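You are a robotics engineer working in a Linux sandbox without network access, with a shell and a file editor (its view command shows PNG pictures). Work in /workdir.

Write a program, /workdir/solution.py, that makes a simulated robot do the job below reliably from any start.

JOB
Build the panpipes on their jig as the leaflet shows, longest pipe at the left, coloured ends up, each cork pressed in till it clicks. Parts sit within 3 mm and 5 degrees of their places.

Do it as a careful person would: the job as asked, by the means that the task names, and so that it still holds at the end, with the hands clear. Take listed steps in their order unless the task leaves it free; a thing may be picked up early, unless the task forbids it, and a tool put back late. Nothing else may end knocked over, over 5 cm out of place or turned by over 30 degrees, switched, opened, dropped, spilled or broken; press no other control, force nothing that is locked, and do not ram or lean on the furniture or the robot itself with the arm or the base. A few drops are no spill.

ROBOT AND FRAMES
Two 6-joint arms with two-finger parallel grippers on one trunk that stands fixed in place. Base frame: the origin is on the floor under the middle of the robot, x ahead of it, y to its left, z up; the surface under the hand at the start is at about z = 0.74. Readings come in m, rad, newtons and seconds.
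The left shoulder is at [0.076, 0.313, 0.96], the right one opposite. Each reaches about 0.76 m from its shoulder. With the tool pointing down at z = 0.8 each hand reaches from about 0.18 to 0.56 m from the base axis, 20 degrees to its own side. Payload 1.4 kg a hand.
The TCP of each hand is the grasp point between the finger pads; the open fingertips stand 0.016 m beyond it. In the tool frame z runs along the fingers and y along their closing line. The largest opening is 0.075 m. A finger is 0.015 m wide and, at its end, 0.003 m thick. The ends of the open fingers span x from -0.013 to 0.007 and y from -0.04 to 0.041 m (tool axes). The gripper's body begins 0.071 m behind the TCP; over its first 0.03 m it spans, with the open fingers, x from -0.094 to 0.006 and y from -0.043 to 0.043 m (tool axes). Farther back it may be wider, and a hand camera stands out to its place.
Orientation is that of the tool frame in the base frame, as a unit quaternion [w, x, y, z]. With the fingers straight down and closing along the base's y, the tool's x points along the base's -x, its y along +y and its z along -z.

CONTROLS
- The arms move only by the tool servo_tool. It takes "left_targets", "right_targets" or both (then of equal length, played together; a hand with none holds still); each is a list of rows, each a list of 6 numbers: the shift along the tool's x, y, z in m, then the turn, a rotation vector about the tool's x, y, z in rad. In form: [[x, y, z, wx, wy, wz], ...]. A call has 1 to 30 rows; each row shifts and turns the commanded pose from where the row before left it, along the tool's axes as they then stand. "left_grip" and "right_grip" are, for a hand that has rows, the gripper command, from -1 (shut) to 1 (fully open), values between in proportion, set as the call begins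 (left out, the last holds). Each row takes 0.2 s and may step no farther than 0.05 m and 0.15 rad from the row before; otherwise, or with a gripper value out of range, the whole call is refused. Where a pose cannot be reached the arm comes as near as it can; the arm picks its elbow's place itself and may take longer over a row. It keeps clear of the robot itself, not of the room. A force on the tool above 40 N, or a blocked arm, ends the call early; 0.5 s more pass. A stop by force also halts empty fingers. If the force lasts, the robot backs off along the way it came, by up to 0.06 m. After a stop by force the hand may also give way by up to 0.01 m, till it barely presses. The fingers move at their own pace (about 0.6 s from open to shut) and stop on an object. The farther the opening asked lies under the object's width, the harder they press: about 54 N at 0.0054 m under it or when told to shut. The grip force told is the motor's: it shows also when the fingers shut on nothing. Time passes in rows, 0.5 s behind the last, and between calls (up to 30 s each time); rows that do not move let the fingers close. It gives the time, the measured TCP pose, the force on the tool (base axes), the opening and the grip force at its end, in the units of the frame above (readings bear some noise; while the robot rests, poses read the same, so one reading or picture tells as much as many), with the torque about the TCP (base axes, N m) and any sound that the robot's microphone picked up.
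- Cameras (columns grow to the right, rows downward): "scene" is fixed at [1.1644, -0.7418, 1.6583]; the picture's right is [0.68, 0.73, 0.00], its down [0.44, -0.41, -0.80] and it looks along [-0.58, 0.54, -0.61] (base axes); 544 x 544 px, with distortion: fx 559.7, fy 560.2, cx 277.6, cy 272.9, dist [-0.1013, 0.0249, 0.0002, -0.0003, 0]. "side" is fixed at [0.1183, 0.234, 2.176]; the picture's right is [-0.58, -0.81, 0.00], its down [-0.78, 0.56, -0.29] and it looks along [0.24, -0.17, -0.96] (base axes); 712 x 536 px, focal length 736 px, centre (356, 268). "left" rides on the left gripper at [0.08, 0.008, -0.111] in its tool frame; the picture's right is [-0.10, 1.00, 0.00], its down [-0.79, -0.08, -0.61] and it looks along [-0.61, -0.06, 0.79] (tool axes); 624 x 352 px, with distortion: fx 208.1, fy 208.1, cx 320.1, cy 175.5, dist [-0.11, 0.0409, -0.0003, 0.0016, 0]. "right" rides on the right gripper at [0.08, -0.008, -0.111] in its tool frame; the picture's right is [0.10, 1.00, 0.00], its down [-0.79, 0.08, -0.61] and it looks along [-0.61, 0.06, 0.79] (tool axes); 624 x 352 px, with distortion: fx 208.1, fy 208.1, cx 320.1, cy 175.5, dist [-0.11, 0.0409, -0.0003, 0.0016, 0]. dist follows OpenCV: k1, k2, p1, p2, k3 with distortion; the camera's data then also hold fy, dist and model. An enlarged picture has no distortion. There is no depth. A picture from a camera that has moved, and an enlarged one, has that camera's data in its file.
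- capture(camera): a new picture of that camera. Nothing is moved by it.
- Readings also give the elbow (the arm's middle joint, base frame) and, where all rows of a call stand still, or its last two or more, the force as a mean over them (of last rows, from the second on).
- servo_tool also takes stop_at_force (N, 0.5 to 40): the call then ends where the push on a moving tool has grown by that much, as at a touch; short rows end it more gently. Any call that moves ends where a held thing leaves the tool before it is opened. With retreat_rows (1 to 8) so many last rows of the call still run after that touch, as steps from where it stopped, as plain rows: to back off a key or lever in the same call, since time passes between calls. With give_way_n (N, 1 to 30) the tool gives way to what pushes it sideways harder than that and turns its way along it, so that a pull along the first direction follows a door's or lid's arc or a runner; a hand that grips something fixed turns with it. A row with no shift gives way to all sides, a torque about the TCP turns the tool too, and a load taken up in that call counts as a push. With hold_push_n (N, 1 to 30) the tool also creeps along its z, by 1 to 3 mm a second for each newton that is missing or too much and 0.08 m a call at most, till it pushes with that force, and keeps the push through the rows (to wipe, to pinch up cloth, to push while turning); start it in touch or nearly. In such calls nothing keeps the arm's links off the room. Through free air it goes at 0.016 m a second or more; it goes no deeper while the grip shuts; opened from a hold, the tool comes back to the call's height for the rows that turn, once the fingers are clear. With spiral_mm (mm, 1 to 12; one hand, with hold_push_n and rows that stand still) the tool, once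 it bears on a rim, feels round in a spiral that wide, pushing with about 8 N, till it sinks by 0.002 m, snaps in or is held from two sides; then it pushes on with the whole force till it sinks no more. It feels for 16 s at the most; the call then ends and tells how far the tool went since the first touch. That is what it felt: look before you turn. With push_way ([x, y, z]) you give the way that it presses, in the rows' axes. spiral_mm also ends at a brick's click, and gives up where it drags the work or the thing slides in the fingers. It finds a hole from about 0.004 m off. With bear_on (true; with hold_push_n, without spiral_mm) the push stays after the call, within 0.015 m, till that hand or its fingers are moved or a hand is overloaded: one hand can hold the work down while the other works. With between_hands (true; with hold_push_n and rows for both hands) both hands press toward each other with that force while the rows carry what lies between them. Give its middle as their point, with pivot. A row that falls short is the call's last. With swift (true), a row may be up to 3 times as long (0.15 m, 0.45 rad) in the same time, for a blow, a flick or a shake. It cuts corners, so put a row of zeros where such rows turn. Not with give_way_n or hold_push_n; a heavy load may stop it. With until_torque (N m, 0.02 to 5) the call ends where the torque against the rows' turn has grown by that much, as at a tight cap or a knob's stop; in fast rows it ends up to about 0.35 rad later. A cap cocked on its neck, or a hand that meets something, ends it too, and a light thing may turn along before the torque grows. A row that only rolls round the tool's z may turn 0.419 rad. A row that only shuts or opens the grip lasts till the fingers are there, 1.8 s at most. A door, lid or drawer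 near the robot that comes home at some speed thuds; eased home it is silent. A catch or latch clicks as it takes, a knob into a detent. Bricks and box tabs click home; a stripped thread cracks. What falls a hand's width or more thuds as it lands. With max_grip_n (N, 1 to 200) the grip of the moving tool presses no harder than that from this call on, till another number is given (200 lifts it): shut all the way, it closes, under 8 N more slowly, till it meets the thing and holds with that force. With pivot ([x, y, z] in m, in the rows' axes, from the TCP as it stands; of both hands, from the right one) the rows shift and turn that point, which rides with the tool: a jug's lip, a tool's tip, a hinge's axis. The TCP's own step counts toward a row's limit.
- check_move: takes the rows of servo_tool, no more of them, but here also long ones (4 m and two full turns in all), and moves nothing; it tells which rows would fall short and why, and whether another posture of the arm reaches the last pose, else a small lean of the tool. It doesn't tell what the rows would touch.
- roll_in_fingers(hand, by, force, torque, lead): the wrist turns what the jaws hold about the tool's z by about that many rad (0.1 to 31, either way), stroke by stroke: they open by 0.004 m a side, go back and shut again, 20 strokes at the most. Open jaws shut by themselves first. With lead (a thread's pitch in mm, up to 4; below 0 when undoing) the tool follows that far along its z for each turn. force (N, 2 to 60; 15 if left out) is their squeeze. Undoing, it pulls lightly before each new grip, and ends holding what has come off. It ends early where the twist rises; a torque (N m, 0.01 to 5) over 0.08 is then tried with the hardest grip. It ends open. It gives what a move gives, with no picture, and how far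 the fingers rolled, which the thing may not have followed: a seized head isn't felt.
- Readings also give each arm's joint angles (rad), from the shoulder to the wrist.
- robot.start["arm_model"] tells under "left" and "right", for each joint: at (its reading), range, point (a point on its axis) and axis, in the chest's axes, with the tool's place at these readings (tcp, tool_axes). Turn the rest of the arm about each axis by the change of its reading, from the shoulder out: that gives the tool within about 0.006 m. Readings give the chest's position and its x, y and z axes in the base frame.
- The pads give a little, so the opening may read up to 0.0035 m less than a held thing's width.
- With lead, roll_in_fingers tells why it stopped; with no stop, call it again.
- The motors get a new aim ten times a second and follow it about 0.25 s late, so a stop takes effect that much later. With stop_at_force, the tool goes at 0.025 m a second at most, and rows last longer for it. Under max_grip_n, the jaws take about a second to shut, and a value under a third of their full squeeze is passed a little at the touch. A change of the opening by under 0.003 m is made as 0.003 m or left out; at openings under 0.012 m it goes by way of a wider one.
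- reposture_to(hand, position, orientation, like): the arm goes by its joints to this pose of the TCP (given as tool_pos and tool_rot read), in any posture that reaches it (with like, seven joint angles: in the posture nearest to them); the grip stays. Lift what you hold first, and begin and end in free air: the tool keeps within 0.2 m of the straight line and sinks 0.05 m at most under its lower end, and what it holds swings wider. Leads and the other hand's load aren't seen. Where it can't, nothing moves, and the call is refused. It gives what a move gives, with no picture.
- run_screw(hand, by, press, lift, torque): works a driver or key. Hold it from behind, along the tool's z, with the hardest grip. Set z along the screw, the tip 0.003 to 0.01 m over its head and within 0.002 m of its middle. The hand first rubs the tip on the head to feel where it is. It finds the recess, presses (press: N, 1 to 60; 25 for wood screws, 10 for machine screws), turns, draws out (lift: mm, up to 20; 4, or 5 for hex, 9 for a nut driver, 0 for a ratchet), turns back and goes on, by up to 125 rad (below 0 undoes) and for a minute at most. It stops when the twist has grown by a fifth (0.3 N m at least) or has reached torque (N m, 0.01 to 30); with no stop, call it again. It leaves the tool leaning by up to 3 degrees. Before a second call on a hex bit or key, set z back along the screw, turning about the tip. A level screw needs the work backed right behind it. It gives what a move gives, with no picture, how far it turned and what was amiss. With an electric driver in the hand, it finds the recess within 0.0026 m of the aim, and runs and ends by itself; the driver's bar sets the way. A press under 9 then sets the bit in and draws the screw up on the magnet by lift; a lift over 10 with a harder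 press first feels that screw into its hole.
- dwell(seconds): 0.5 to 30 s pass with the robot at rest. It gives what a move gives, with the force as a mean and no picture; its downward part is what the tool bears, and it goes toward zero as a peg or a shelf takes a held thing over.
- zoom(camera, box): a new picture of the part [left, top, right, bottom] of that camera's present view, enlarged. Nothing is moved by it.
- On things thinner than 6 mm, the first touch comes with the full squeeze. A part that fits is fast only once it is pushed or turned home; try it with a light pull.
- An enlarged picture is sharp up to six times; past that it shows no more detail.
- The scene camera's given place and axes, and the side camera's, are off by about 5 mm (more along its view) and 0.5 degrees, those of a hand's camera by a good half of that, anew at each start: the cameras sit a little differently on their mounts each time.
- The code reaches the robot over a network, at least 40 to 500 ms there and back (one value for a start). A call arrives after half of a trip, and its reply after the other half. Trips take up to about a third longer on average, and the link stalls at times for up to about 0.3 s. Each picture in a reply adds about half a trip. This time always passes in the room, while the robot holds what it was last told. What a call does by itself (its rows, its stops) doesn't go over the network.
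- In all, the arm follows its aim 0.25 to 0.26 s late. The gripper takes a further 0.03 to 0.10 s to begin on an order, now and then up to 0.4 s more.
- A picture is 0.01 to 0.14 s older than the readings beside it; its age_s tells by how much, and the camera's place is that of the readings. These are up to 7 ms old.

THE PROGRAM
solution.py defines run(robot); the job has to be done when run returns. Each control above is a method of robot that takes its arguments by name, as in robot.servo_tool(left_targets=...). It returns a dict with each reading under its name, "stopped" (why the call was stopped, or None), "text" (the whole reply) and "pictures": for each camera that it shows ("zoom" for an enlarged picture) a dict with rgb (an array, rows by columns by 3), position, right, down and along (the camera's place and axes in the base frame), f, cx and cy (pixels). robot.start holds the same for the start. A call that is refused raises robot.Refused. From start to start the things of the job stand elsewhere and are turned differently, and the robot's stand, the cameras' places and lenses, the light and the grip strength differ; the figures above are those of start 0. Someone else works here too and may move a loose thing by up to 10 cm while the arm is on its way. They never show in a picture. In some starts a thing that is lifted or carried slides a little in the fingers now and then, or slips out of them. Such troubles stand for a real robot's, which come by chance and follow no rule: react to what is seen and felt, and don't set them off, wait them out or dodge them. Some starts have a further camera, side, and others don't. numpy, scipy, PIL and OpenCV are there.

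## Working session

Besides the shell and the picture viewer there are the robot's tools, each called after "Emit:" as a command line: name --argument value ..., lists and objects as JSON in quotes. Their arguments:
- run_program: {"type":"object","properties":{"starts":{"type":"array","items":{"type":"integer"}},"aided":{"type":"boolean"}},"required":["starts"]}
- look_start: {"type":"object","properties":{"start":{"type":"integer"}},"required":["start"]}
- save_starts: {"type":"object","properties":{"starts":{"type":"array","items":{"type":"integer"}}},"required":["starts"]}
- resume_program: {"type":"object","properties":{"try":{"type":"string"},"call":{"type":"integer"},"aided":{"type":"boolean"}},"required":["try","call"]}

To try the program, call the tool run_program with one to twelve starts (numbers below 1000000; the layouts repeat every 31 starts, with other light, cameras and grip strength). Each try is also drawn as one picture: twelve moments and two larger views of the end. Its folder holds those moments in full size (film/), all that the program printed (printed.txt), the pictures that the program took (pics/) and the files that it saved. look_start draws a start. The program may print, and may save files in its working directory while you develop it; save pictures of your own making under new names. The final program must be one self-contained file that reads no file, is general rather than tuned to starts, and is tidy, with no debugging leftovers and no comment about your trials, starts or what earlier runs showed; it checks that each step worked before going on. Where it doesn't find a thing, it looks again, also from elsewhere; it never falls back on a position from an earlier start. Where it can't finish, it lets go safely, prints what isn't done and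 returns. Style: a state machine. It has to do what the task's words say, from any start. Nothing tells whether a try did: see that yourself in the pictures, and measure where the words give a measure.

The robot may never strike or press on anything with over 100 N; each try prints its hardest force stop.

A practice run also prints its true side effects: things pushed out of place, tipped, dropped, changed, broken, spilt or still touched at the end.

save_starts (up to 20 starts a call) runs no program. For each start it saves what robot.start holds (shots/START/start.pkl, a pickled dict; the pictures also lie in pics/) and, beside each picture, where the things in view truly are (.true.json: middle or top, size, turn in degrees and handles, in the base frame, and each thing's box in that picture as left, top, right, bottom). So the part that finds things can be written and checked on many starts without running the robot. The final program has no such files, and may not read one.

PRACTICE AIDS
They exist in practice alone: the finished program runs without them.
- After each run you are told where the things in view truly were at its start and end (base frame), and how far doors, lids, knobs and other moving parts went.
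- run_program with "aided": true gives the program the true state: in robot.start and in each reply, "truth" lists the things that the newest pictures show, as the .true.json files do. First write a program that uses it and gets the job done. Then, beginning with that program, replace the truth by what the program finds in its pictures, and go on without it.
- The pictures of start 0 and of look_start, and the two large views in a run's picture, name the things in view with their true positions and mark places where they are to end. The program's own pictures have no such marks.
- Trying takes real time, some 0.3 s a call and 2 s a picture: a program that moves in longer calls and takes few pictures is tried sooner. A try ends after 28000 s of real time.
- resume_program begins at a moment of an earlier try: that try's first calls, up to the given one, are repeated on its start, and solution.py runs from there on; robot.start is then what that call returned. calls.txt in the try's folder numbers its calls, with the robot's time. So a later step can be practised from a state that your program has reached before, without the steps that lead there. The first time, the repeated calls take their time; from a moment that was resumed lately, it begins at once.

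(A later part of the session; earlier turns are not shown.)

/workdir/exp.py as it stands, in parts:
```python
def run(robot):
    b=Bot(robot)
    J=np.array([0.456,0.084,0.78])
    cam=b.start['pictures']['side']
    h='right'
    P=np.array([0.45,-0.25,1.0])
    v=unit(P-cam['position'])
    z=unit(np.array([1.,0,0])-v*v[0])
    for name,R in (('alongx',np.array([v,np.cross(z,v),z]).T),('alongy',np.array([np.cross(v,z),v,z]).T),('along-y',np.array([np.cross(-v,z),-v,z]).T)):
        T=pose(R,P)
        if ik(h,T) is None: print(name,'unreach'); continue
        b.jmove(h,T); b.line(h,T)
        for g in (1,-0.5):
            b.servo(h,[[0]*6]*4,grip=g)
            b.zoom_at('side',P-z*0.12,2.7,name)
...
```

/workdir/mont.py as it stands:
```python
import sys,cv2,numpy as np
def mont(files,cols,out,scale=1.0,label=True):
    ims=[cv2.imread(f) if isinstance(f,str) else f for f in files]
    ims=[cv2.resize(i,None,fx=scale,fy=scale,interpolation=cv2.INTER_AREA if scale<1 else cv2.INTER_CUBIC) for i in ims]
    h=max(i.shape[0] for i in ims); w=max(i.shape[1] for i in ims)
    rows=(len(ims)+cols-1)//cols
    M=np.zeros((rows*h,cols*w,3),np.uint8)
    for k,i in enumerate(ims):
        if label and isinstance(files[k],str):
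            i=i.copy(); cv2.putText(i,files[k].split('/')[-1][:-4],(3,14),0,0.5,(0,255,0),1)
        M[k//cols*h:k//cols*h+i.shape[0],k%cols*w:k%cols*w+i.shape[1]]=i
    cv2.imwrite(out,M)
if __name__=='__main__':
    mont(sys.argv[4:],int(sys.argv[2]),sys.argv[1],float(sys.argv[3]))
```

View /workdir/v/a.png

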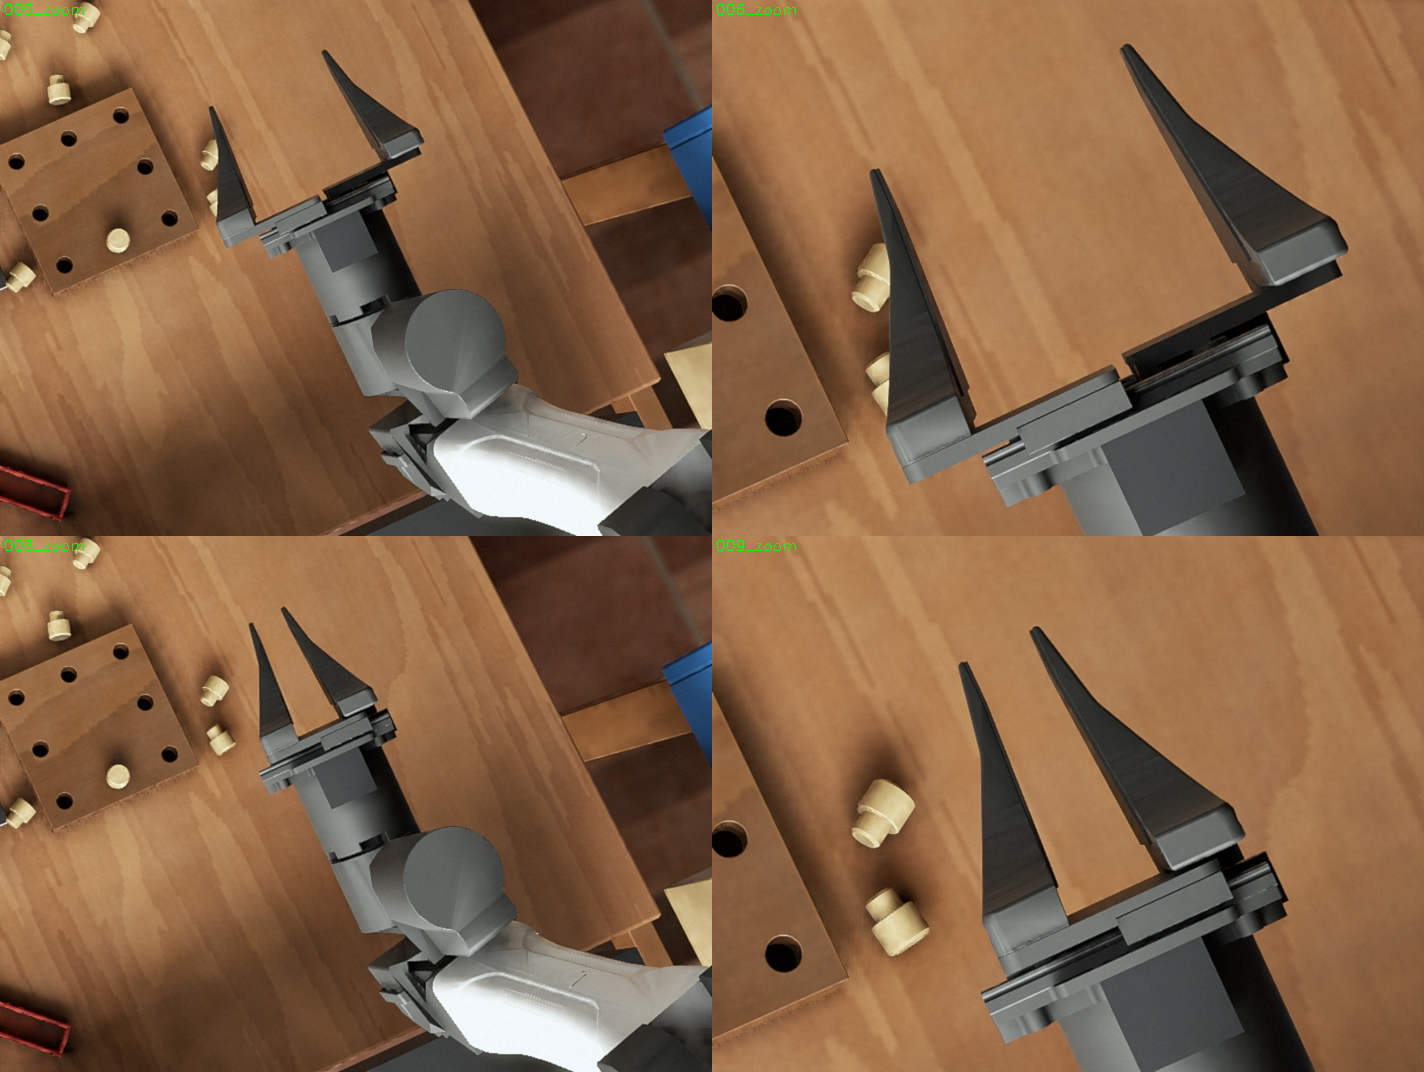

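View /workdir/v/b.png

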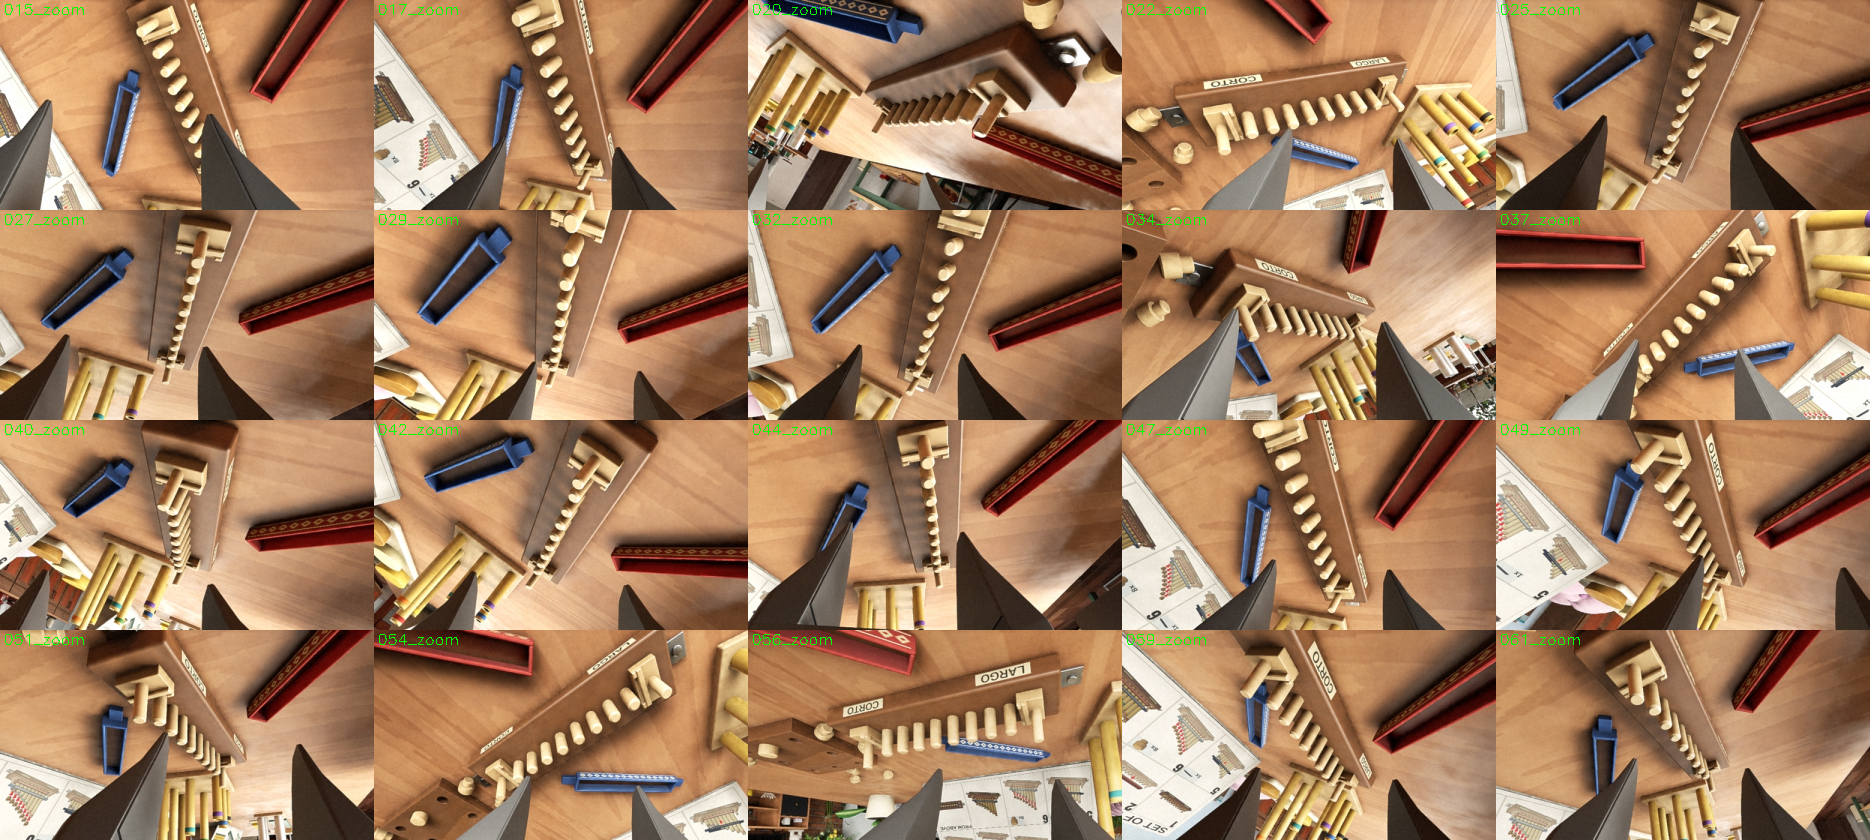

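```bash
cd /workdir; ls -la runs/007_start0 runs/007_start62; cat > src/10_math.py <<'EOF'
import itertools

import cv2
import numpy as np
from scipy.spatial import ConvexHull
from scipy.spatial.transform import Rotation

MM = 0.001
DEG = np.pi / 180
EX, EY, EZ = np.eye(3)


# ---------------------------------------------------------------- rigid motions

def unit(v):
    v = np.asarray(v, float)
    return v / np.maximum(np.linalg.norm(v, axis=-1, keepdims=True), 1e-12)


def norm(v):
    return float(np.linalg.norm(v))


def rot(vector):
    return cv2.Rodrigues(np.asarray(vector, float))[0]


def rot_vector(R):
    return Rotation.from_matrix(R).as_rotvec()


def rot_between(a, b):
    """The shortest rotation that takes direction a to direction b."""
    axis = np.cross(a, b)
    return rot(unit(axis) * np.arctan2(norm(axis), np.dot(a, b)))


def pose(R=np.eye(3), p=(0, 0, 0)):
    T = np.eye(4)
    T[:3, :3], T[:3, 3] = R, p
    return T


def flat_pose(x, y, z, yaw):
    return pose(rot(EZ * yaw), (x, y, z))


def shift(v):
    return pose(p=v)


def inv(T):
    return pose(T[:3, :3].T, -T[:3, :3].T @ T[:3, 3])


def apply(T, points):
    return np.asarray(points, float) @ T[:3, :3].T + T[:3, 3]


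def to_pose(step):
    """Pose of a six-vector: shift, then rotation vector."""
    return pose(rot(step[3:]), step[:3])


def to_step(T):
    return np.r_[T[:3, 3], rot_vector(T[:3, :3])]


def adjoint(T):
    """Maps a small step from the frame T into the frame in which T is given."""
    R, p = T[:3, :3], T[:3, 3]
    return np.block([[R, np.cross(p, R.T).T], [np.zeros((3, 3)), R]])


def spread(shifts, turns):
    """Covariance of a step, from standard deviations in mm and degrees."""
    return np.diag(np.r_[np.ones(3) * shifts * MM, np.ones(3) * turns * DEG] ** 2)


def carry_spread(cov, T):
    A = adjoint(T)
    return A @ cov @ A.T


def yaw_of(v):
    return float(np.arctan2(v[1], v[0]))


def angle_between(a, b):
    return float(np.arctan2(norm(np.cross(a, b)), np.dot(a, b)))
EOF
cat > src/20_shape.py <<'EOF'


# ---------------------------------------------------------------- shapes

class Shape:
    """A rigid thing: convex solids, and samples of the edges that show in pictures.

    Sizes are given in mm. An edge sample is a row of: centre, tangent, the normals of
    the two faces that meet there, rounding radius, side (for a cylinder's outline), weight.
    """

    def __init__(self, step=2.5):
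        self.step = step
        self.edges = np.zeros((0, 15))
        self.planes = np.zeros((0, 4))
        self.first_plane = []
        self.balls = np.zeros((0, 4))

    def _add_edges(self, centres, tangents, n1, n2, radius=0.0, side=0, weight=1.0):
        if weight > 0:
            n = len(centres)
            vectors = [np.broadcast_to(v, (n, 3)) for v in (centres * MM, tangents, n1, n2)]
            rows = np.hstack(vectors + [np.tile([radius * MM, side, weight], (n, 1))])
            self.edges = np.vstack([self.edges, rows])

    def line(self, a, b, n1, n2, **how):
        a, b = np.asarray(a, float), np.asarray(b, float)
        n = max(1, int(norm(b - a) / self.step + 0.37))
        self._add_edges(a + np.outer((np.arange(n) + 0.5) / n, b - a), unit(b - a), n1, n2, **how)

    def hull(self, corners):
        planes = ConvexHull(np.asarray(corners, float) * MM).equations
        planes = planes[np.unique(planes.round(5), axis=0, return_index=True)[1]]
        self.first_plane.append(len(self.planes))
        self.planes = np.vstack([self.planes, planes])
        return self

    def box(self, low, high, rounding=0.0, weight=1.0, foot=0.4):
        """An upright box; its bottom edges, which lie in shade, count by the factor foot."""
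        low, high = np.minimum(low, high).astype(float), np.maximum(low, high).astype(float)
        middle, half = (low + high) / 2, (high - low) / 2
        inner = half - rounding
        for k, s, t in itertools.product(range(3), (-1, 1), (-1, 1)):
            along, n1, n2 = np.eye(3)[k], s * np.eye(3)[k - 1], t * np.eye(3)[k - 2]
            centre = middle + (n1 + n2) * inner
            self.line(centre - along * inner, centre + along * inner, n1, n2, radius=rounding,
                      weight=weight * (foot if min(n1[2], n2[2]) < 0 else 1))
        corners = np.array(list(itertools.product((-1, 1), repeat=3)))
        return self.hull(middle + corners * (half - 0.3 * rounding))

    def circle(self, x, y, z, r, n1=(0, 1), n2=(0, 1), weight=1.0):
        """A level circle; the faces' normals are given as (outward, upward)."""
        n = max(8, int(2 * np.pi * r / self.step + 0.37))
        turn = (np.arange(n) + 0.5) * 2 * np.pi / n
        out = np.c_[np.cos(turn), np.sin(turn), np.zeros(n)]
        self._add_edges(np.array([x, y, z]) + r * out, np.cross(EZ, out),
                        out * n1[0] + EZ * n1[1], out * n2[0] + EZ * n2[1], weight=weight)

    def round(self, x, y, r, low, high, chamfer=(0.0, 0.0), weight=1.0, foot=1.0):
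        """An upright cylinder with chamfers at its bottom and top."""
        for side in (-1, 1):
            self.line((x, y, low + chamfer[0]), (x, y, high - chamfer[1]), EZ, EZ,
                      radius=r, side=side, weight=weight)
        rings = []
        for z, c, up, w in ((low, chamfer[0], -1, weight * foot), (high, chamfer[1], 1, weight)):
            slope = unit([1, up]) if c else (0, up)
            self.circle(x, y, z - up * c, r, (1, 0), slope, w)
            if c:
                self.circle(x, y, z, r - c, slope, (0, up), w)
            rings.append((z - up * c / 2, r - 0.1))
        turn = np.arange(16) * np.pi / 8
        return self.hull([(x + q * np.cos(a), y + q * np.sin(a), z) for z, q in rings for a in turn])

    def fill(self, low, high, radius, gap):
        """Balls that stand for a box (or a line) in clearance checks."""
        axes = [np.linspace(a, b, int(np.ceil(abs(b - a) / gap)) + 1) for a, b in zip(low, high)]
        centres = np.array(list(itertools.product(*axes)))
        self.balls = np.vstack([self.balls, np.c_[centres, np.full(len(centres), radius)] * MM])
        return self

    def outline(self, eye):
        """Edge points, tangents, outward directions (zero at creases), weights and their validity."""
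        e = self.edges
        centre, tangent, n1, n2 = e[:, 0:3], e[:, 3:6], e[:, 6:9], e[:, 9:12]
        radius, side, weight = e[:, 12:13], e[:, 13:14], e[:, 14]
        view = unit(eye - centre)
        front1, front2 = (n1 * view).sum(1) > 0, (n2 * view).sum(1) > 0
        across = unit(np.cross(tangent, view))
        bisector = unit(n1 + n2)
        tube = side[:, 0] != 0
        rim = tube | (front1 != front2)
        outward = across * np.where(tube[:, None], side, np.sign((across * bisector).sum(1, keepdims=True)))
        points = centre + radius * np.where(rim[:, None], outward, bisector)
        crease = ~tube & front1 & front2 & (radius[:, 0] < 1.3 * MM)
        return points, tangent, outward * rim[:, None], weight * np.where(rim, 1, 0.6), rim | crease

    def hides(self, points, eye, margin):
        """Which points the solids, grown by margin, hide from the eye."""
        normals, offsets = self.planes[:, :3], self.planes[:, 3] - margin
        at_point, at_eye = points @ normals.T + offsets, eye @ normals.T + offsets
        cut = at_point / np.where(at_point == at_eye, 1e-12, at_point - at_eye)
        enter = np.maximum.reduceat(np.where(at_point > 0, np.where(at_eye > 0, 2, cut), 0), self.first_plane, 1)
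        leave = np.minimum.reduceat(np.where((at_point <= 0) & (at_eye > 0), cut, 1), self.first_plane, 1)
        return (enter < leave).any(1)

    def distance(self, points):
        """A lower bound of each point's distance from the solids; negative inside."""
        heights = points @ self.planes[:, :3].T + self.planes[:, 3]
        return np.maximum.reduceat(heights, self.first_plane, 1).min(1)
EOF
cat > src/40_vision.py <<'EOF'


# ---------------------------------------------------------------- pictures and edge fitting

class View:
    """A picture with its camera; blinds are (shape, pose in the camera's frame) that hide parts of it."""

    def __init__(self, picture, blinds=()):
        self.rgb = np.asarray(picture["rgb"])
        axes = np.array([picture["right"], picture["down"], picture["along"]], float).T
        self.pose = pose(Rotation.from_matrix(axes).as_matrix(), picture["position"])
        self.f, self.fy = picture["f"], picture.get("fy", picture["f"])
        self.centre = np.array([picture["cx"], picture["cy"]]) - 0.5
        self.lens = picture.get("dist")
        self.size = np.array(self.rgb.shape[1::-1])
        self.blinds = list(blinds)
        self._cache = {}

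    def project(self, points):
        """Pixels of points given in the base frame, and their depths."""
        local = apply(inv(self.pose), points)
        depth = np.maximum(local[..., 2], 1e-3)
        x, y = local[..., 0] / depth, local[..., 1] / depth
        if self.lens is not None:
            k1, k2, p1, p2, k3 = self.lens
            r2 = np.minimum(x * x + y * y, 4.0)
            gain = 1 + r2 * (k1 + r2 * (k2 + r2 * k3))
            x, y = (x * gain + 2 * p1 * x * y + p2 * (r2 + 2 * x * x),
                    y * gain + 2 * p2 * x * y + p1 * (r2 + 2 * y * y))
        return np.stack([x * self.f, y * self.fy], -1) + self.centre, depth

    def inside(self, pixels, border=3):
        return ((pixels > border) & (pixels < self.size - 1 - border)).all(-1)

    def colours(self):
        """Per pixel: log brightness, yellowness (cane, cork) and warmth (red against blue)."""
        if "colours" not in self._cache:
            r, g, b = np.log(cv2.GaussianBlur(self.rgb.astype(np.float32), (0, 0), 0.7) + 12).transpose(2, 0, 1)
            self._cache["colours"] = np.dstack([(r + g + b) / 3, g - (r + b) / 2, r - b])
        return self._cache["colours"]

    def gradients(self):
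        if "gradients" not in self._cache:
            weighted = self.colours() * np.float32([1.0, 2.2, 0.6])
            self._cache["gradients"] = [cv2.Scharr(weighted, cv2.CV_32F, dx, 1 - dx) / 32 for dx in (1, 0)]
        return self._cache["gradients"]

    def edge_strength(self, pixels, normals):
        """How strongly (0 to 1) an edge with the given normal shows at each pixel."""
        grid = pixels.astype(np.float32)
        gx, gy = (cv2.remap(g, grid, None, cv2.INTER_LINEAR) for g in self.gradients())
        nx, ny = normals[:, None, None, 0], normals[:, None, None, 1]
        across = ((gx * nx + gy * ny) ** 2).sum(-1)
        along = ((gx * ny - gy * nx) ** 2).sum(-1)
        return np.sqrt(across) * (across / (across + along + 1e-9)) ** 2

    def edge_maps(self, blur):
        """For eight directions of the normal: how near each pixel is to a clear edge."""
        if blur not in self._cache:
            gx, gy = (cv2.GaussianBlur(g, (0, 0), 0.6) for g in self.gradients())
            xx, xy, yy = (gx * gx).sum(-1), (gx * gy).sum(-1), (gy * gy).sum(-1)
            total = xx + yy + 1e-9
            clear = total / (total + CLEAR_EDGE ** 2)
            disc = cv2.getStructuringElement(cv2.MORPH_ELLIPSE, (2 * blur + 1, 2 * blur + 1))
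            maps = []
            for a in np.arange(8) * np.pi / 8:
                c, s = np.float32([np.cos(a), np.sin(a)])
                agree = (c * c * xx + 2 * c * s * xy + s * s * yy) / total
                near = cv2.GaussianBlur(cv2.dilate(clear * agree ** 5, disc), (0, 0), 0.5 * blur + 0.3)
                maps.append(near - 0.7 * cv2.blur(near, (25, 25)))
            self._cache[blur] = np.array(maps)
        return self._cache[blur]


CLEAR_EDGE = 0.035


class Outline:
    """The visible edge samples of a shape in one view, with their pixel motion per step of its pose."""

    def __init__(self, view, shape, T, others=(), border=3, limit=700):
        eye = view.pose[:3, 3]
        points, tangents, outward, weights, keep = shape.outline(apply(inv(T), eye))
        keep = np.flatnonzero(keep & view.inside(view.project(apply(T, points))[0], border))
        keep = keep[np.linspace(0, len(keep) - 1, min(len(keep), 2 * limit)).astype(int)]
        blinds = [(s, view.pose @ X, 1.5 * MM) for s, X in view.blinds]
        for other, X, margin in [(shape, T, -0.25 * MM)] + blinds + [(s, X, -0.2 * MM) for s, X in others]:
            if other.first_plane and len(keep):
                keep = keep[~other.hides(apply(inv(X) @ T, points[keep]), apply(inv(X), eye), margin)]
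        self.view, self.index = view, keep
        self.points, self.weights = points[keep], weights[keep]
        self.pixels, depth = view.project(apply(T, self.points))
        moves = np.stack([view.project(apply(T, self.points + 1e-5 * e))[0] - self.pixels
                          for e in np.eye(3)], -1) / 1e-5
        along = (moves @ tangents[keep][..., None])[..., 0]
        self.normals = unit(along[:, ::-1] * [1, -1])
        self.weights = self.weights * np.minimum(1, np.linalg.norm(along, axis=1) * depth / view.f * 1.5)
        self.moves = np.concatenate([moves, np.cross(self.points[:, None], moves)], -1)
        self.slopes = (self.normals[:, None] @ self.moves)[:, 0]

    def peaks(self, reach):
        """Offsets along each normal, and the strength of the edge crests found there."""
        offsets = np.arange(-reach - 1, reach + 1.1, 0.5)
        pixels = self.pixels[:, None] + offsets[:, None] * self.normals[:, None]
        sideways = self.normals[:, None, ::-1] * [1, -1]
        strength = sum(self.view.edge_strength(pixels + k * sideways, self.normals) for k in (-1.2, 0, 1.2)) / 3
        before, here, after = strength[:, :-4], strength[:, 2:-2], strength[:, 4:]
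        crest = (here > strength[:, 1:-3]) & (here >= strength[:, 3:-1])
        fine = np.clip(0.5 * (before - after) / np.minimum(before - 2 * here + after, -1e-9), -0.5, 0.5)
        return offsets[2:-2] + fine, crest * here ** 2 / (here ** 2 + CLEAR_EDGE ** 2)


class Fit:
    """A fitted pose, its covariance, the share of the outline found on edges, and how much was in view."""

    def __init__(self, T, cov, share=0.0, seen=0.0, information=np.zeros((6, 6))):
        self.pose, self.cov, self.share, self.seen, self.information = T, cov, share, seen, information


def match_edges(offsets, strength, expected, width):
    """Soft choice among the crests on each normal: (offset, confidence)."""
    votes = strength * np.exp(-0.5 * ((offsets - expected[:, None]) / width) ** 2)
    total = votes.sum(1)
    return (votes * offsets).sum(1) / (total + 1e-9), total / (total + 0.15)


def refine(shape, T, views, cov, others=(), anchor=None, widths=(3.0, 1.6, 0.9)):
    """Pull a shape's outline onto the nearest edges; cov is the uncertainty of the pose anchor."""
    anchor = T if anchor is None else anchor
    stiffness = np.linalg.inv(cov)
    for width in widths:
        outlines = [o for o in (Outline(v, shape, T, others) for v in views) if len(o.index)]
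        if sum(len(o.index) for o in outlines) < 8:
            return Fit(anchor, cov)
        offsets, strength = (np.vstack(x) for x in zip(*[o.peaks(int(3 * width) + 1) for o in outlines]))
        slopes = np.vstack([o.slopes for o in outlines])
        weights = np.concatenate([o.weights for o in outlines])
        trust = weights * min(1.0, 60 / weights.sum()) / (0.6 * width) ** 2
        drift, step = to_step(inv(anchor) @ T), np.zeros(6)
        for _ in range(8):
            found, sure = match_edges(offsets, strength, slopes @ step, width)
            information = slopes.T @ (slopes * (trust * sure)[:, None])
            step = np.linalg.solve(information + stiffness, slopes.T @ (trust * sure * found) - stiffness @ drift)
        T = T @ to_pose(step)
    on_edge = (strength * np.exp(-0.5 * (offsets - (slopes @ step)[:, None]) ** 2)).max(1)
    share = float(weights @ np.minimum(1, on_edge * 1.5) / weights.sum())
    return Fit(T, np.linalg.inv(information + stiffness), share, float(weights.sum()), information)


def search(shape, T, views, cov, others=(), tries=4):
    """Find a shape anywhere within the uncertainty cov of its pose T, then refine it."""
    rng = np.random.default_rng(0)
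    outlines = [o for o in (Outline(v, shape, T, others, border=-25, limit=130) for v in views) if len(o.index)]
    if not outlines:
        return Fit(T, cov)
    root = np.linalg.cholesky(cov)
    motion = np.vstack([o.slopes for o in outlines]) @ root
    pixels, axes = np.linalg.eigh(motion.T @ motion / len(motion))
    pixels, root = np.sqrt(np.maximum(pixels, 1e-6)), root @ axes

    def score(samples, blur):
        steps = samples @ root.T
        total = 0
        for o in outlines:
            at = (o.pixels + np.tensordot(steps, o.moves, (1, 2)) + 0.5).astype(int)
            direction = np.round(np.arctan2(o.normals[:, 1], o.normals[:, 0]) * 8 / np.pi).astype(int) % 8
            x, y = (np.clip(at[..., k], 0, o.view.size[k] - 1) for k in (0, 1))
            total = total + (o.view.edge_maps(blur)[direction, y, x] * (x == at[..., 0]) * (y == at[..., 1])) @ o.weights
        return total / sum(o.weights.sum() for o in outlines) - 0.002 * (samples ** 2).sum(1)

    def best_apart(samples, values, count, apart):
        chosen = []
        for k in np.argsort(-values)[:600]:
            if all(norm((samples[k] - samples[j]) * pixels) > apart for j in chosen):
                chosen.append(k)
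                if len(chosen) == count:
                    break
        return samples[chosen], values[chosen]

    samples = rng.normal(size=(int(np.clip(np.prod(1 + pixels / 1.5) * 6, 100, 8000)), 6)) * 1.15
    samples[0] = 0
    samples, values = best_apart(samples, score(samples, 3), 24, 3.0)
    for blur, stride in ((3, 3.0), (3, 2.0), (1, 1.5), (1, 1.0), (1, 0.6)):
        moved = samples[:, None] + rng.normal(size=(len(samples), 60, 6)) * np.minimum(0.6, stride / pixels)
        moved[:, 0] = samples
        values = score(moved.reshape(-1, 6), blur).reshape(len(samples), -1)
        samples, values = moved[np.arange(len(samples)), values.argmax(1)], values.max(1)
    samples, values = best_apart(samples, values, tries, 2.0)
    fits = [refine(shape, T @ to_pose(root @ s), views, cov, others, anchor=T)
            for s, value in zip(samples, values) if value > 0.7 * values[0] or value == values[0]]
    return max(fits, key=lambda fit: fit.share)
EOF
cat > dev.py <<'EOF'
import glob,json,pickle,os,sys,time
for f in sorted(glob.glob('/workdir/src/[0-9]*.py')):
    if int(os.path.basename(f)[:2])<90: exec(compile(open(f).read(),f,'exec'))
from mont import mont
np.set_printoptions(precision=3,suppress=True,linewidth=200)
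def loadpic(png):
    p=json.load(open(png[:-4]+'.json')); p['rgb']=cv2.imread(png)[:,:,::-1].copy(); return p
def runpics(run):
    fs=[f for f in sorted(glob.glob(f'/workdir/runs/{run}/pics/*.png'),key=lambda f:int(os.path.basename(f).split('_')[0])) if not os.path.basename(f).startswith('000')]
    return fs
def draw(view,items,k=1,text=None):
    im=cv2.resize(view.rgb[:,:,::-1].copy(),None,fx=k,fy=k,interpolation=cv2.INTER_CUBIC)
    cols=[(0,255,0),(255,0,255),(255,255,0),(0,255,255),(255,0,0),(0,0,255)]
    for j,(s,T) in enumerate(items):
        o=Outline(view,s,T,[x for i,x in enumerate(items) if i!=j],limit=3000)
        for p in o.pixels:
            q=np.round((p+0.5)*k-0.5).astype(int); im[q[1],q[0]]=cols[j%6]
            if k>1: im[q[1]:q[1]+2,q[0]:q[0]+2]=cols[j%6]
    if text: cv2.putText(im,text,(3,14),0,0.5,(255,255,255),3); cv2.putText(im,text,(3,14),0,0.5,(0,0,0),1)
    return im
def ray(v,u,w):
    return v.pose[:3,3], unit(v.pose[:3,:3]@[(u-v.centre[0])/v.f,(w-v.centre[1])/v.fy,1])
def tri(*rs):
    A=sum(np.eye(3)-np.outer(d,d) for o,d in rs); b=sum((np.eye(3)-np.outer(d,d))@o for o,d in rs); return np.linalg.solve(A,b)
EOF
cat > jigm.py <<'EOF'
G0=dict(pitch=21,pr=5.5,ptop=50,pch=1.7,bx=33,by=123,bz=20,br=2.5,sx=20,sy0=85,sy1=110,sz=30,sr=1,qy=99,qr=5,qtop=62,qch=1,rx=15,ry0=88.5,ry1=92.5,rz=33,ly0=50,ly1=98,lz0=5,lz1=15,lx=33,kx0=15,kx1=19,ky0=84,ky1=88,kz=33)
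def jig(g,step=2.5):
    s=Shape(step)
    s.box((-g['bx'],-g['by'],0),(g['bx'],g['by'],g['bz']),g['br'],foot=0.01)
    for i in range(8): s.round(0,(3.5-i)*g['pitch'],g['pr'],g['bz'],g['ptop'],(0,g['pch']),foot=0.4)
    for e in (-1,1):
        s.box((-g['sx'],e*g['sy0'],g['bz']),(g['sx'],e*g['sy1'],g['sz']),g['sr'])
        s.round(0,e*g['qy'],g['qr'],g['sz'],g['qtop'],(0,g['qch']),foot=0.2)
        s.box((-g['rx'],e*g['ry0'],g['sz']),(g['rx'],e*g['ry1'],g['rz']),0.5,weight=0.3)
        for f in (-1,1): s.box((f*g['kx0'],e*g['ky0'],g['sz']),(f*g['kx1'],e*g['ky1'],g['kz']),0.5,weight=0.3)
        c=[(-g['lx'],e*y,z) for y,z in ((g['ly0'],g['lz0']),(g['ly1'],g['lz0']),(g['ly1'],g['lz1']),(g['ly0'],g['lz1']))]
        for a,b in zip(c,c[1:]+c[:1]): s.line(a,b,-EX,-EX,weight=1.6)
    return s
EOF
cat > t.py <<'EOF'
from dev import *
exec(open('jigm.py').read())
J=jig(G0,1.5); T=flat_pose(0.456,0.084,0.74,0)
ims=[]
for f in ['runs/003_start0/pics/004_zoom.png','runs/003_start0/pics/009_zoom.png']+['runs/006_start0/pics/%03d_zoom.png'%i for i in (15,11)]:
    v=View(loadpic(f)); t=time.time()
    cov=carry_spread(spread(5,0.6 if '003_' in f else 2.0),inv(T)@v.pose)
    F=search(J,T,[v],cov); print(F.share,F.seen,to_step(inv(v.pose)@T@inv(F.pose)@v.pose)/np.r_[MM,MM,MM,DEG,DEG,DEG],time.time()-t)
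    ims.append(draw(v,[(J,F.pose)],1.4))
mont(ims,2,'v/a.png')
EOF
python3 t.py
```

```text
runs/007_start0:
total 132
drwxr-xr-x 4 agent agent   4096 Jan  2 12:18 .
drwxr-xr-x 9 agent agent   4096 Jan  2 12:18 ..
drwxr-xr-x 2 agent agent   4096 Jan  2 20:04 .link
-rw-r--r-- 1 agent agent 104311 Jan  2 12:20 log.pkl
drwxr-xr-x 2 agent agent   4096 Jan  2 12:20 pics
-rw-r--r-- 1 agent agent     46 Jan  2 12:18 printed.txt
-rw-r--r-- 1 agent agent   6865 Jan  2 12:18 solution.py

runs/007_start62:
total 144
drwxr-xr-x 4 agent agent   4096 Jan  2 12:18 .
drwxr-xr-x 9 agent agent   4096 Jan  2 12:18 ..
drwxr-xr-x 2 agent agent   4096 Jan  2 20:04 .link
-rw-r--r-- 1 agent agent 115389 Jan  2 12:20 log.pkl
drwxr-xr-x 2 agent agent   4096 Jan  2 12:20 pics
-rw-r--r-- 1 agent agent     46 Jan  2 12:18 printed.txt
-rw-r--r-- 1 agent agent   6865 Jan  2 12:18 solution.py
0.7304532670773438 733.5345111117242 [-2.433  1.129  2.25  -0.052 -0.032 -0.019] 0.3508262634277344
0.7938655903812468 829.3114655968395 [ 1.149 -8.78   6.289 -0.762 -0.231 -0.306] 0.27388548851013184
0.5875505295457734 640.6403386149344 [-1.977  4.022  4.428  1.265 -0.16  -0.901] 0.19872736930847168
0.5748046441675956 399.1582542527211 [ 6.849  9.169  6.391  3.693 -1.897  0.221] 0.2762722969055176
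```

View /workdir/v/a.png

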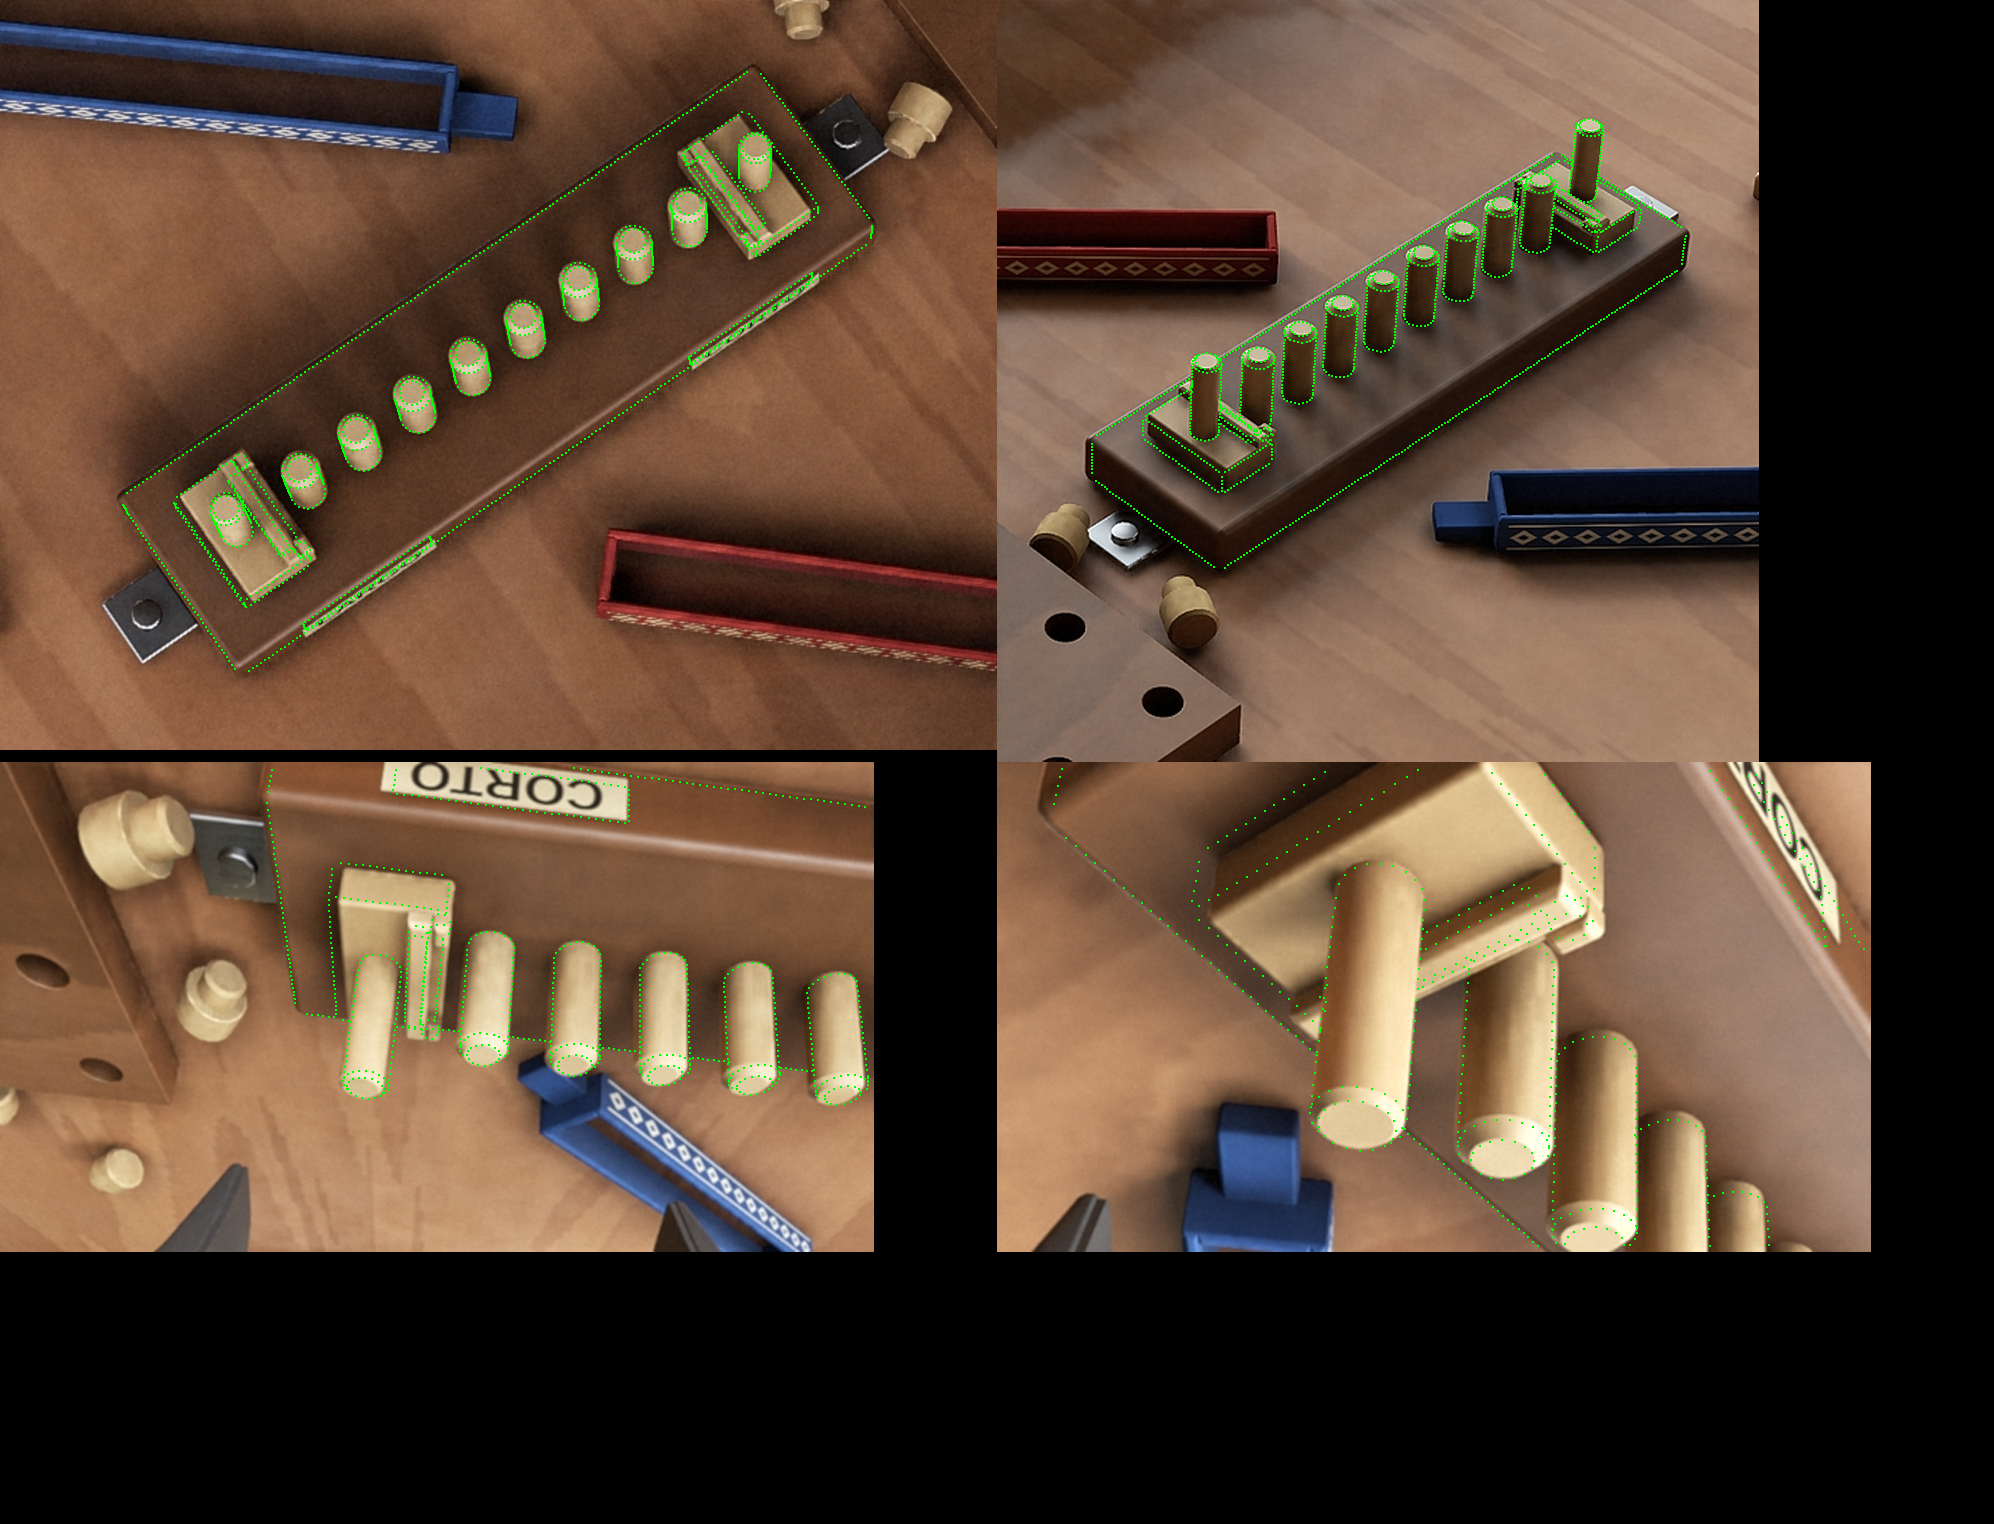

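```bash
cd /workdir; cat > ba.py <<'EOF'
from dev import *
def bundle(make,g,free,data,widths=(3,2,1.5,1,1,0.9),show=True,gprior=1.0):
    """data: list of dict(view,T,cov,anchor,others)"""
    g=dict(g); g0=dict(g)
    for width in widths:
        S=make(g); alts=[]
        for k in free:
            for e in (0.01,-0.01):
                A=make({**g,k:g[k]+e})
                if len(A.edges)==len(S.edges): alts.append((A,e)); break
        H=np.eye(len(free))/gprior**2; b=np.array([g0[k]-g[k] for k in free])/gprior**2; shares=[]
        for d in data:
            v=d['view']
            F=refine(S,d['T'],[v],d['cov'],d.get('others',()),anchor=d['anchor'],widths=(width,width)); d['T']=F.pose; d['fit']=F
            o=Outline(v,S,F.pose,d.get('others',()))
            if len(o.index)<10: continue
            off,st=o.peaks(int(3*width)+1); found,sure=match_edges(off,st,np.zeros(len(off)),width)
            eye=apply(inv(F.pose),v.pose[:3,3])
            Jg=np.array([((v.project(apply(F.pose,A.outline(eye)[0][o.index]))[0]-o.pixels)*o.normals).sum(1)/e for A,e in alts]).T
            Jg[np.abs(Jg)>40]=0
            w=o.weights*min(1,60/o.weights.sum())*sure/(0.6*width)**2; Jp=o.slopes; K=np.linalg.inv(d['cov'])
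            Hp=Jp.T@(Jp*w[:,None])+K; Hpg=Jp.T@(Jg*w[:,None]); bp=Jp.T@(w*found)-K@to_step(inv(d['anchor'])@F.pose)
            H+=Jg.T@(Jg*w[:,None])-Hpg.T@np.linalg.solve(Hp,Hpg); b+=Jg.T@(w*found)-Hpg.T@np.linalg.solve(Hp,bp); shares.append(F.share)
        dg=np.linalg.solve(H,b)*1.3
        for k,x in zip(free,dg): g[k]+=x
        if show: print(width,round(np.mean(shares),3),'max step',np.abs(dg).max().round(2))
    print('dict('+','.join(f'{k}={g[k]:.2f}' for k in g)+')')
    return g
def read_pose(r,h):
    w,x,y,z=r[h+'_tool_rot']
    return pose(Rotation.from_quat([x,y,z,w]).as_matrix(),r[h+'_tool_pos'])
U=np.r_[MM,MM,MM,DEG,DEG,DEG]
EOF
cat > t.py <<'EOF'
from ba import *
exec(open('jigm.py').read())
G0.update(sy1=107.5,ly1=101,sz=29,rz=33)
J=jig(G0); T=flat_pose(0.456,0.084,0.74,0)
data=[]
for run in ('007_start31','007_start0','007_start62'):
    log=pickle.load(open(f'runs/{run}/log.pkl','rb')); fs=runpics(run); print(run,len(log),len(fs))
    for l,f in zip(log,fs):
        if l['tag']!='jig': continue
        v=View(loadpic(f)); tool=read_pose(l['r'],l['cam'])
        cov=carry_spread(spread(6,2.5),inv(T)@tool)
        F=search(J,T,[v],cov); v._cache={}
        data.append(dict(view=v,T=F.pose,anchor=T,cov=cov,share=F.share,log=l,run=run,f=f,tool=tool))
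print(np.array([d['share'] for d in data]).round(2))
pickle.dump([{k:x for k,x in d.items() if k!='view'} for d in data],open('v/d1.pkl','wb'))
good=[d for d in data if d['share']>0.55][::3]
g=bundle(jig,G0,[k for k in G0 if k!='pitch'],good,widths=(4,3,3,2,2,1.5,1.2,1,1,1))
EOF
time python3 t.py
```

```text
007_start31 76 76
007_start0 48 48
007_start62 53 53
[0.61 0.74 0.73 0.76 0.84 0.84 0.81 0.83 0.75 0.7  0.82 0.81 0.85 0.74 0.7  0.72 0.76 0.76 0.75 0.79 0.82 0.75 0.72 0.77 0.78 0.81 0.76 0.72 0.73 0.82 0.73 0.8  0.79 0.82 0.76 0.74 0.61 0.62 0.63
 0.71 0.69 0.65 0.7  0.71 0.72 0.7  0.73 0.64 0.75 0.72 0.67 0.73 0.69 0.57 0.69 0.69 0.71 0.74 0.7  0.66 0.65 0.69 0.66 0.64 0.7  0.67 0.68 0.65 0.74 0.7  0.69 0.7  0.52 0.72 0.68 0.75 0.8  0.76
 0.78 0.79 0.7  0.69 0.78 0.76 0.79 0.72 0.64 0.67 0.71 0.71 0.7  0.78 0.77 0.76 0.7  0.74 0.72 0.77 0.72 0.73 0.78 0.69 0.77 0.75 0.78 0.74 0.69 0.72 0.76 0.77 0.78 0.77 0.74 0.8  0.73 0.8  0.8
 0.74 0.81 0.73 0.53 0.69 0.71 0.75 0.82 0.82 0.82 0.82 0.71 0.7  0.8  0.79 0.84 0.72 0.66 0.72 0.74 0.75 0.72 0.78 0.81 0.74 0.72 0.76 0.77 0.79 0.73 0.76 0.7  0.8  0.7  0.77 0.74 0.79 0.76 0.72
 0.77 0.81 0.72 0.81 0.76 0.8  0.8  0.86 0.82 0.82 0.79 0.78 0.79 0.8  0.81 0.86 0.78]
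4 0.7 max step 1.94
3 0.741 max step 0.91
3 0.746 max step 0.4
2 0.772 max step 0.57
2 0.783 max step 0.42
1.5 0.806 max step 0.34
1.2 0.827 max step 0.31
1 0.839 max step 0.45
1 0.851 max step 0.32
1 0.854 max step 0.22
dict(pitch=21.00,pr=6.12,ptop=48.63,pch=-0.04,bx=33.91,by=124.18,bz=20.35,br=1.98,sx=20.12,sy0=83.15,sy1=108.26,sz=30.36,sr=1.14,qy=99.96,qr=4.96,qtop=62.02,qch=0.05,rx=19.68,ry0=87.42,ry1=92.60,rz=33.89,ly0=49.49,ly1=100.59,lz0=4.14,lz1=16.53,lx=35.05,kx0=13.91,kx1=20.14,ky0=83.25,ky1=87.27,kz=33.64)
real	1m32.493s
user	2m35.400s
sys	0m2.884s
```

```bash
cd /workdir; python3 - <<'EOF'
s=open('src/40_vision.py').read()
old=s[s.index('    def gradients(self):'):s.index('    def edge_strength')]
new='''    def gradients(self):
        """Gradients of the same three qualities, relative to the light round about."""
        if "gradients" not in self._cache:
            image = cv2.GaussianBlur(self.rgb.astype(np.float32), (0, 0), 0.6)
            light = cv2.GaussianBlur(image, (0, 0), 7) + 15
            mix = np.float32([[1 / 3, 1 / 3, 1 / 3], [-1.1, 2.2, -1.1], [0.6, 0, -0.6]])
            self._cache["gradients"] = [cv2.transform(cv2.Scharr(image, cv2.CV_32F, dx, 1 - dx) / (32 * light), mix)
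                                        for dx in (1, 0)]
        return self._cache["gradients"]

'''
open('src/40_vision.py','w').write(s.replace(old,new))
s=open('src/20_shape.py').read()
s=s.replace("weight * np.where(rim, 1, 0.6)","weight * np.where(rim, 1, 0.35)")
open('src/20_shape.py','w').write(s)
EOF
cat > t.py <<'EOF'
from ba import *
exec(open('jigm.py').read())
G0=dict(pitch=21.00,pr=5.7,ptop=50,pch=2,bx=33.91,by=124.18,bz=20,br=2.5,sx=20,sy0=83.5,sy1=108,sz=30,sr=1,qy=100,qr=5,qtop=62.5,qch=1,rx=20,ry0=88,ry1=92,rz=34,ly0=50,ly1=100,lz0=4,lz1=16,lx=34.3,kx0=14.5,kx1=20,ky0=83.5,ky1=87.27,kz=34)
data=pickle.load(open('v/d1.pkl','rb'))
good=[d for d in data if d['share']>0.6][1::3]
for d in good: d['view']=View(loadpic(d['f']))
ex=[]
for f in ['runs/006_start0/pics/%03d_zoom.png'%i for i in (8,11,15,38,42)]:
    v=View(loadpic(f)); T=data[0]['anchor']; cov=carry_spread(spread(8,3),inv(T)@v.pose)
    ex.append(dict(view=v,T=search(jig(G0),T,[v],cov).pose,anchor=T,cov=cov))
g=bundle(jig,G0,[k for k in G0 if k not in('pitch','pch','qch')],good+ex*3,widths=(2,1.5,1.2,1,1,1,1,1),gprior=0.5)
mont([draw(d['view'],[(jig(g,1),d['T'])],1.4) for d in ex[1:]],2,'v/a.png')
EOF
time python3 t.py
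```

```text
2 0.814 max step 0.68
1.5 0.846 max step 0.23
1.2 0.861 max step 0.24
1 0.866 max step 0.26
1 0.868 max step 0.11
1 0.868 max step 0.05
1 0.868 max step 0.04
1 0.868 max step 0.03
dict(pitch=21.00,pr=5.98,ptop=50.31,pch=2.00,bx=34.45,by=124.11,bz=20.23,br=2.48,sx=19.95,sy0=83.35,sy1=107.96,sz=30.28,sr=1.05,qy=99.97,qr=4.91,qtop=62.39,qch=1.00,rx=20.15,ry0=87.43,ry1=92.42,rz=33.68,ly0=49.69,ly1=100.24,lz0=4.33,lz1=15.94,lx=35.08,kx0=14.08,kx1=19.95,ky0=83.47,ky1=87.46,kz=33.61)
real	0m41.812s
user	1m9.194s
sys	0m0.512s
```

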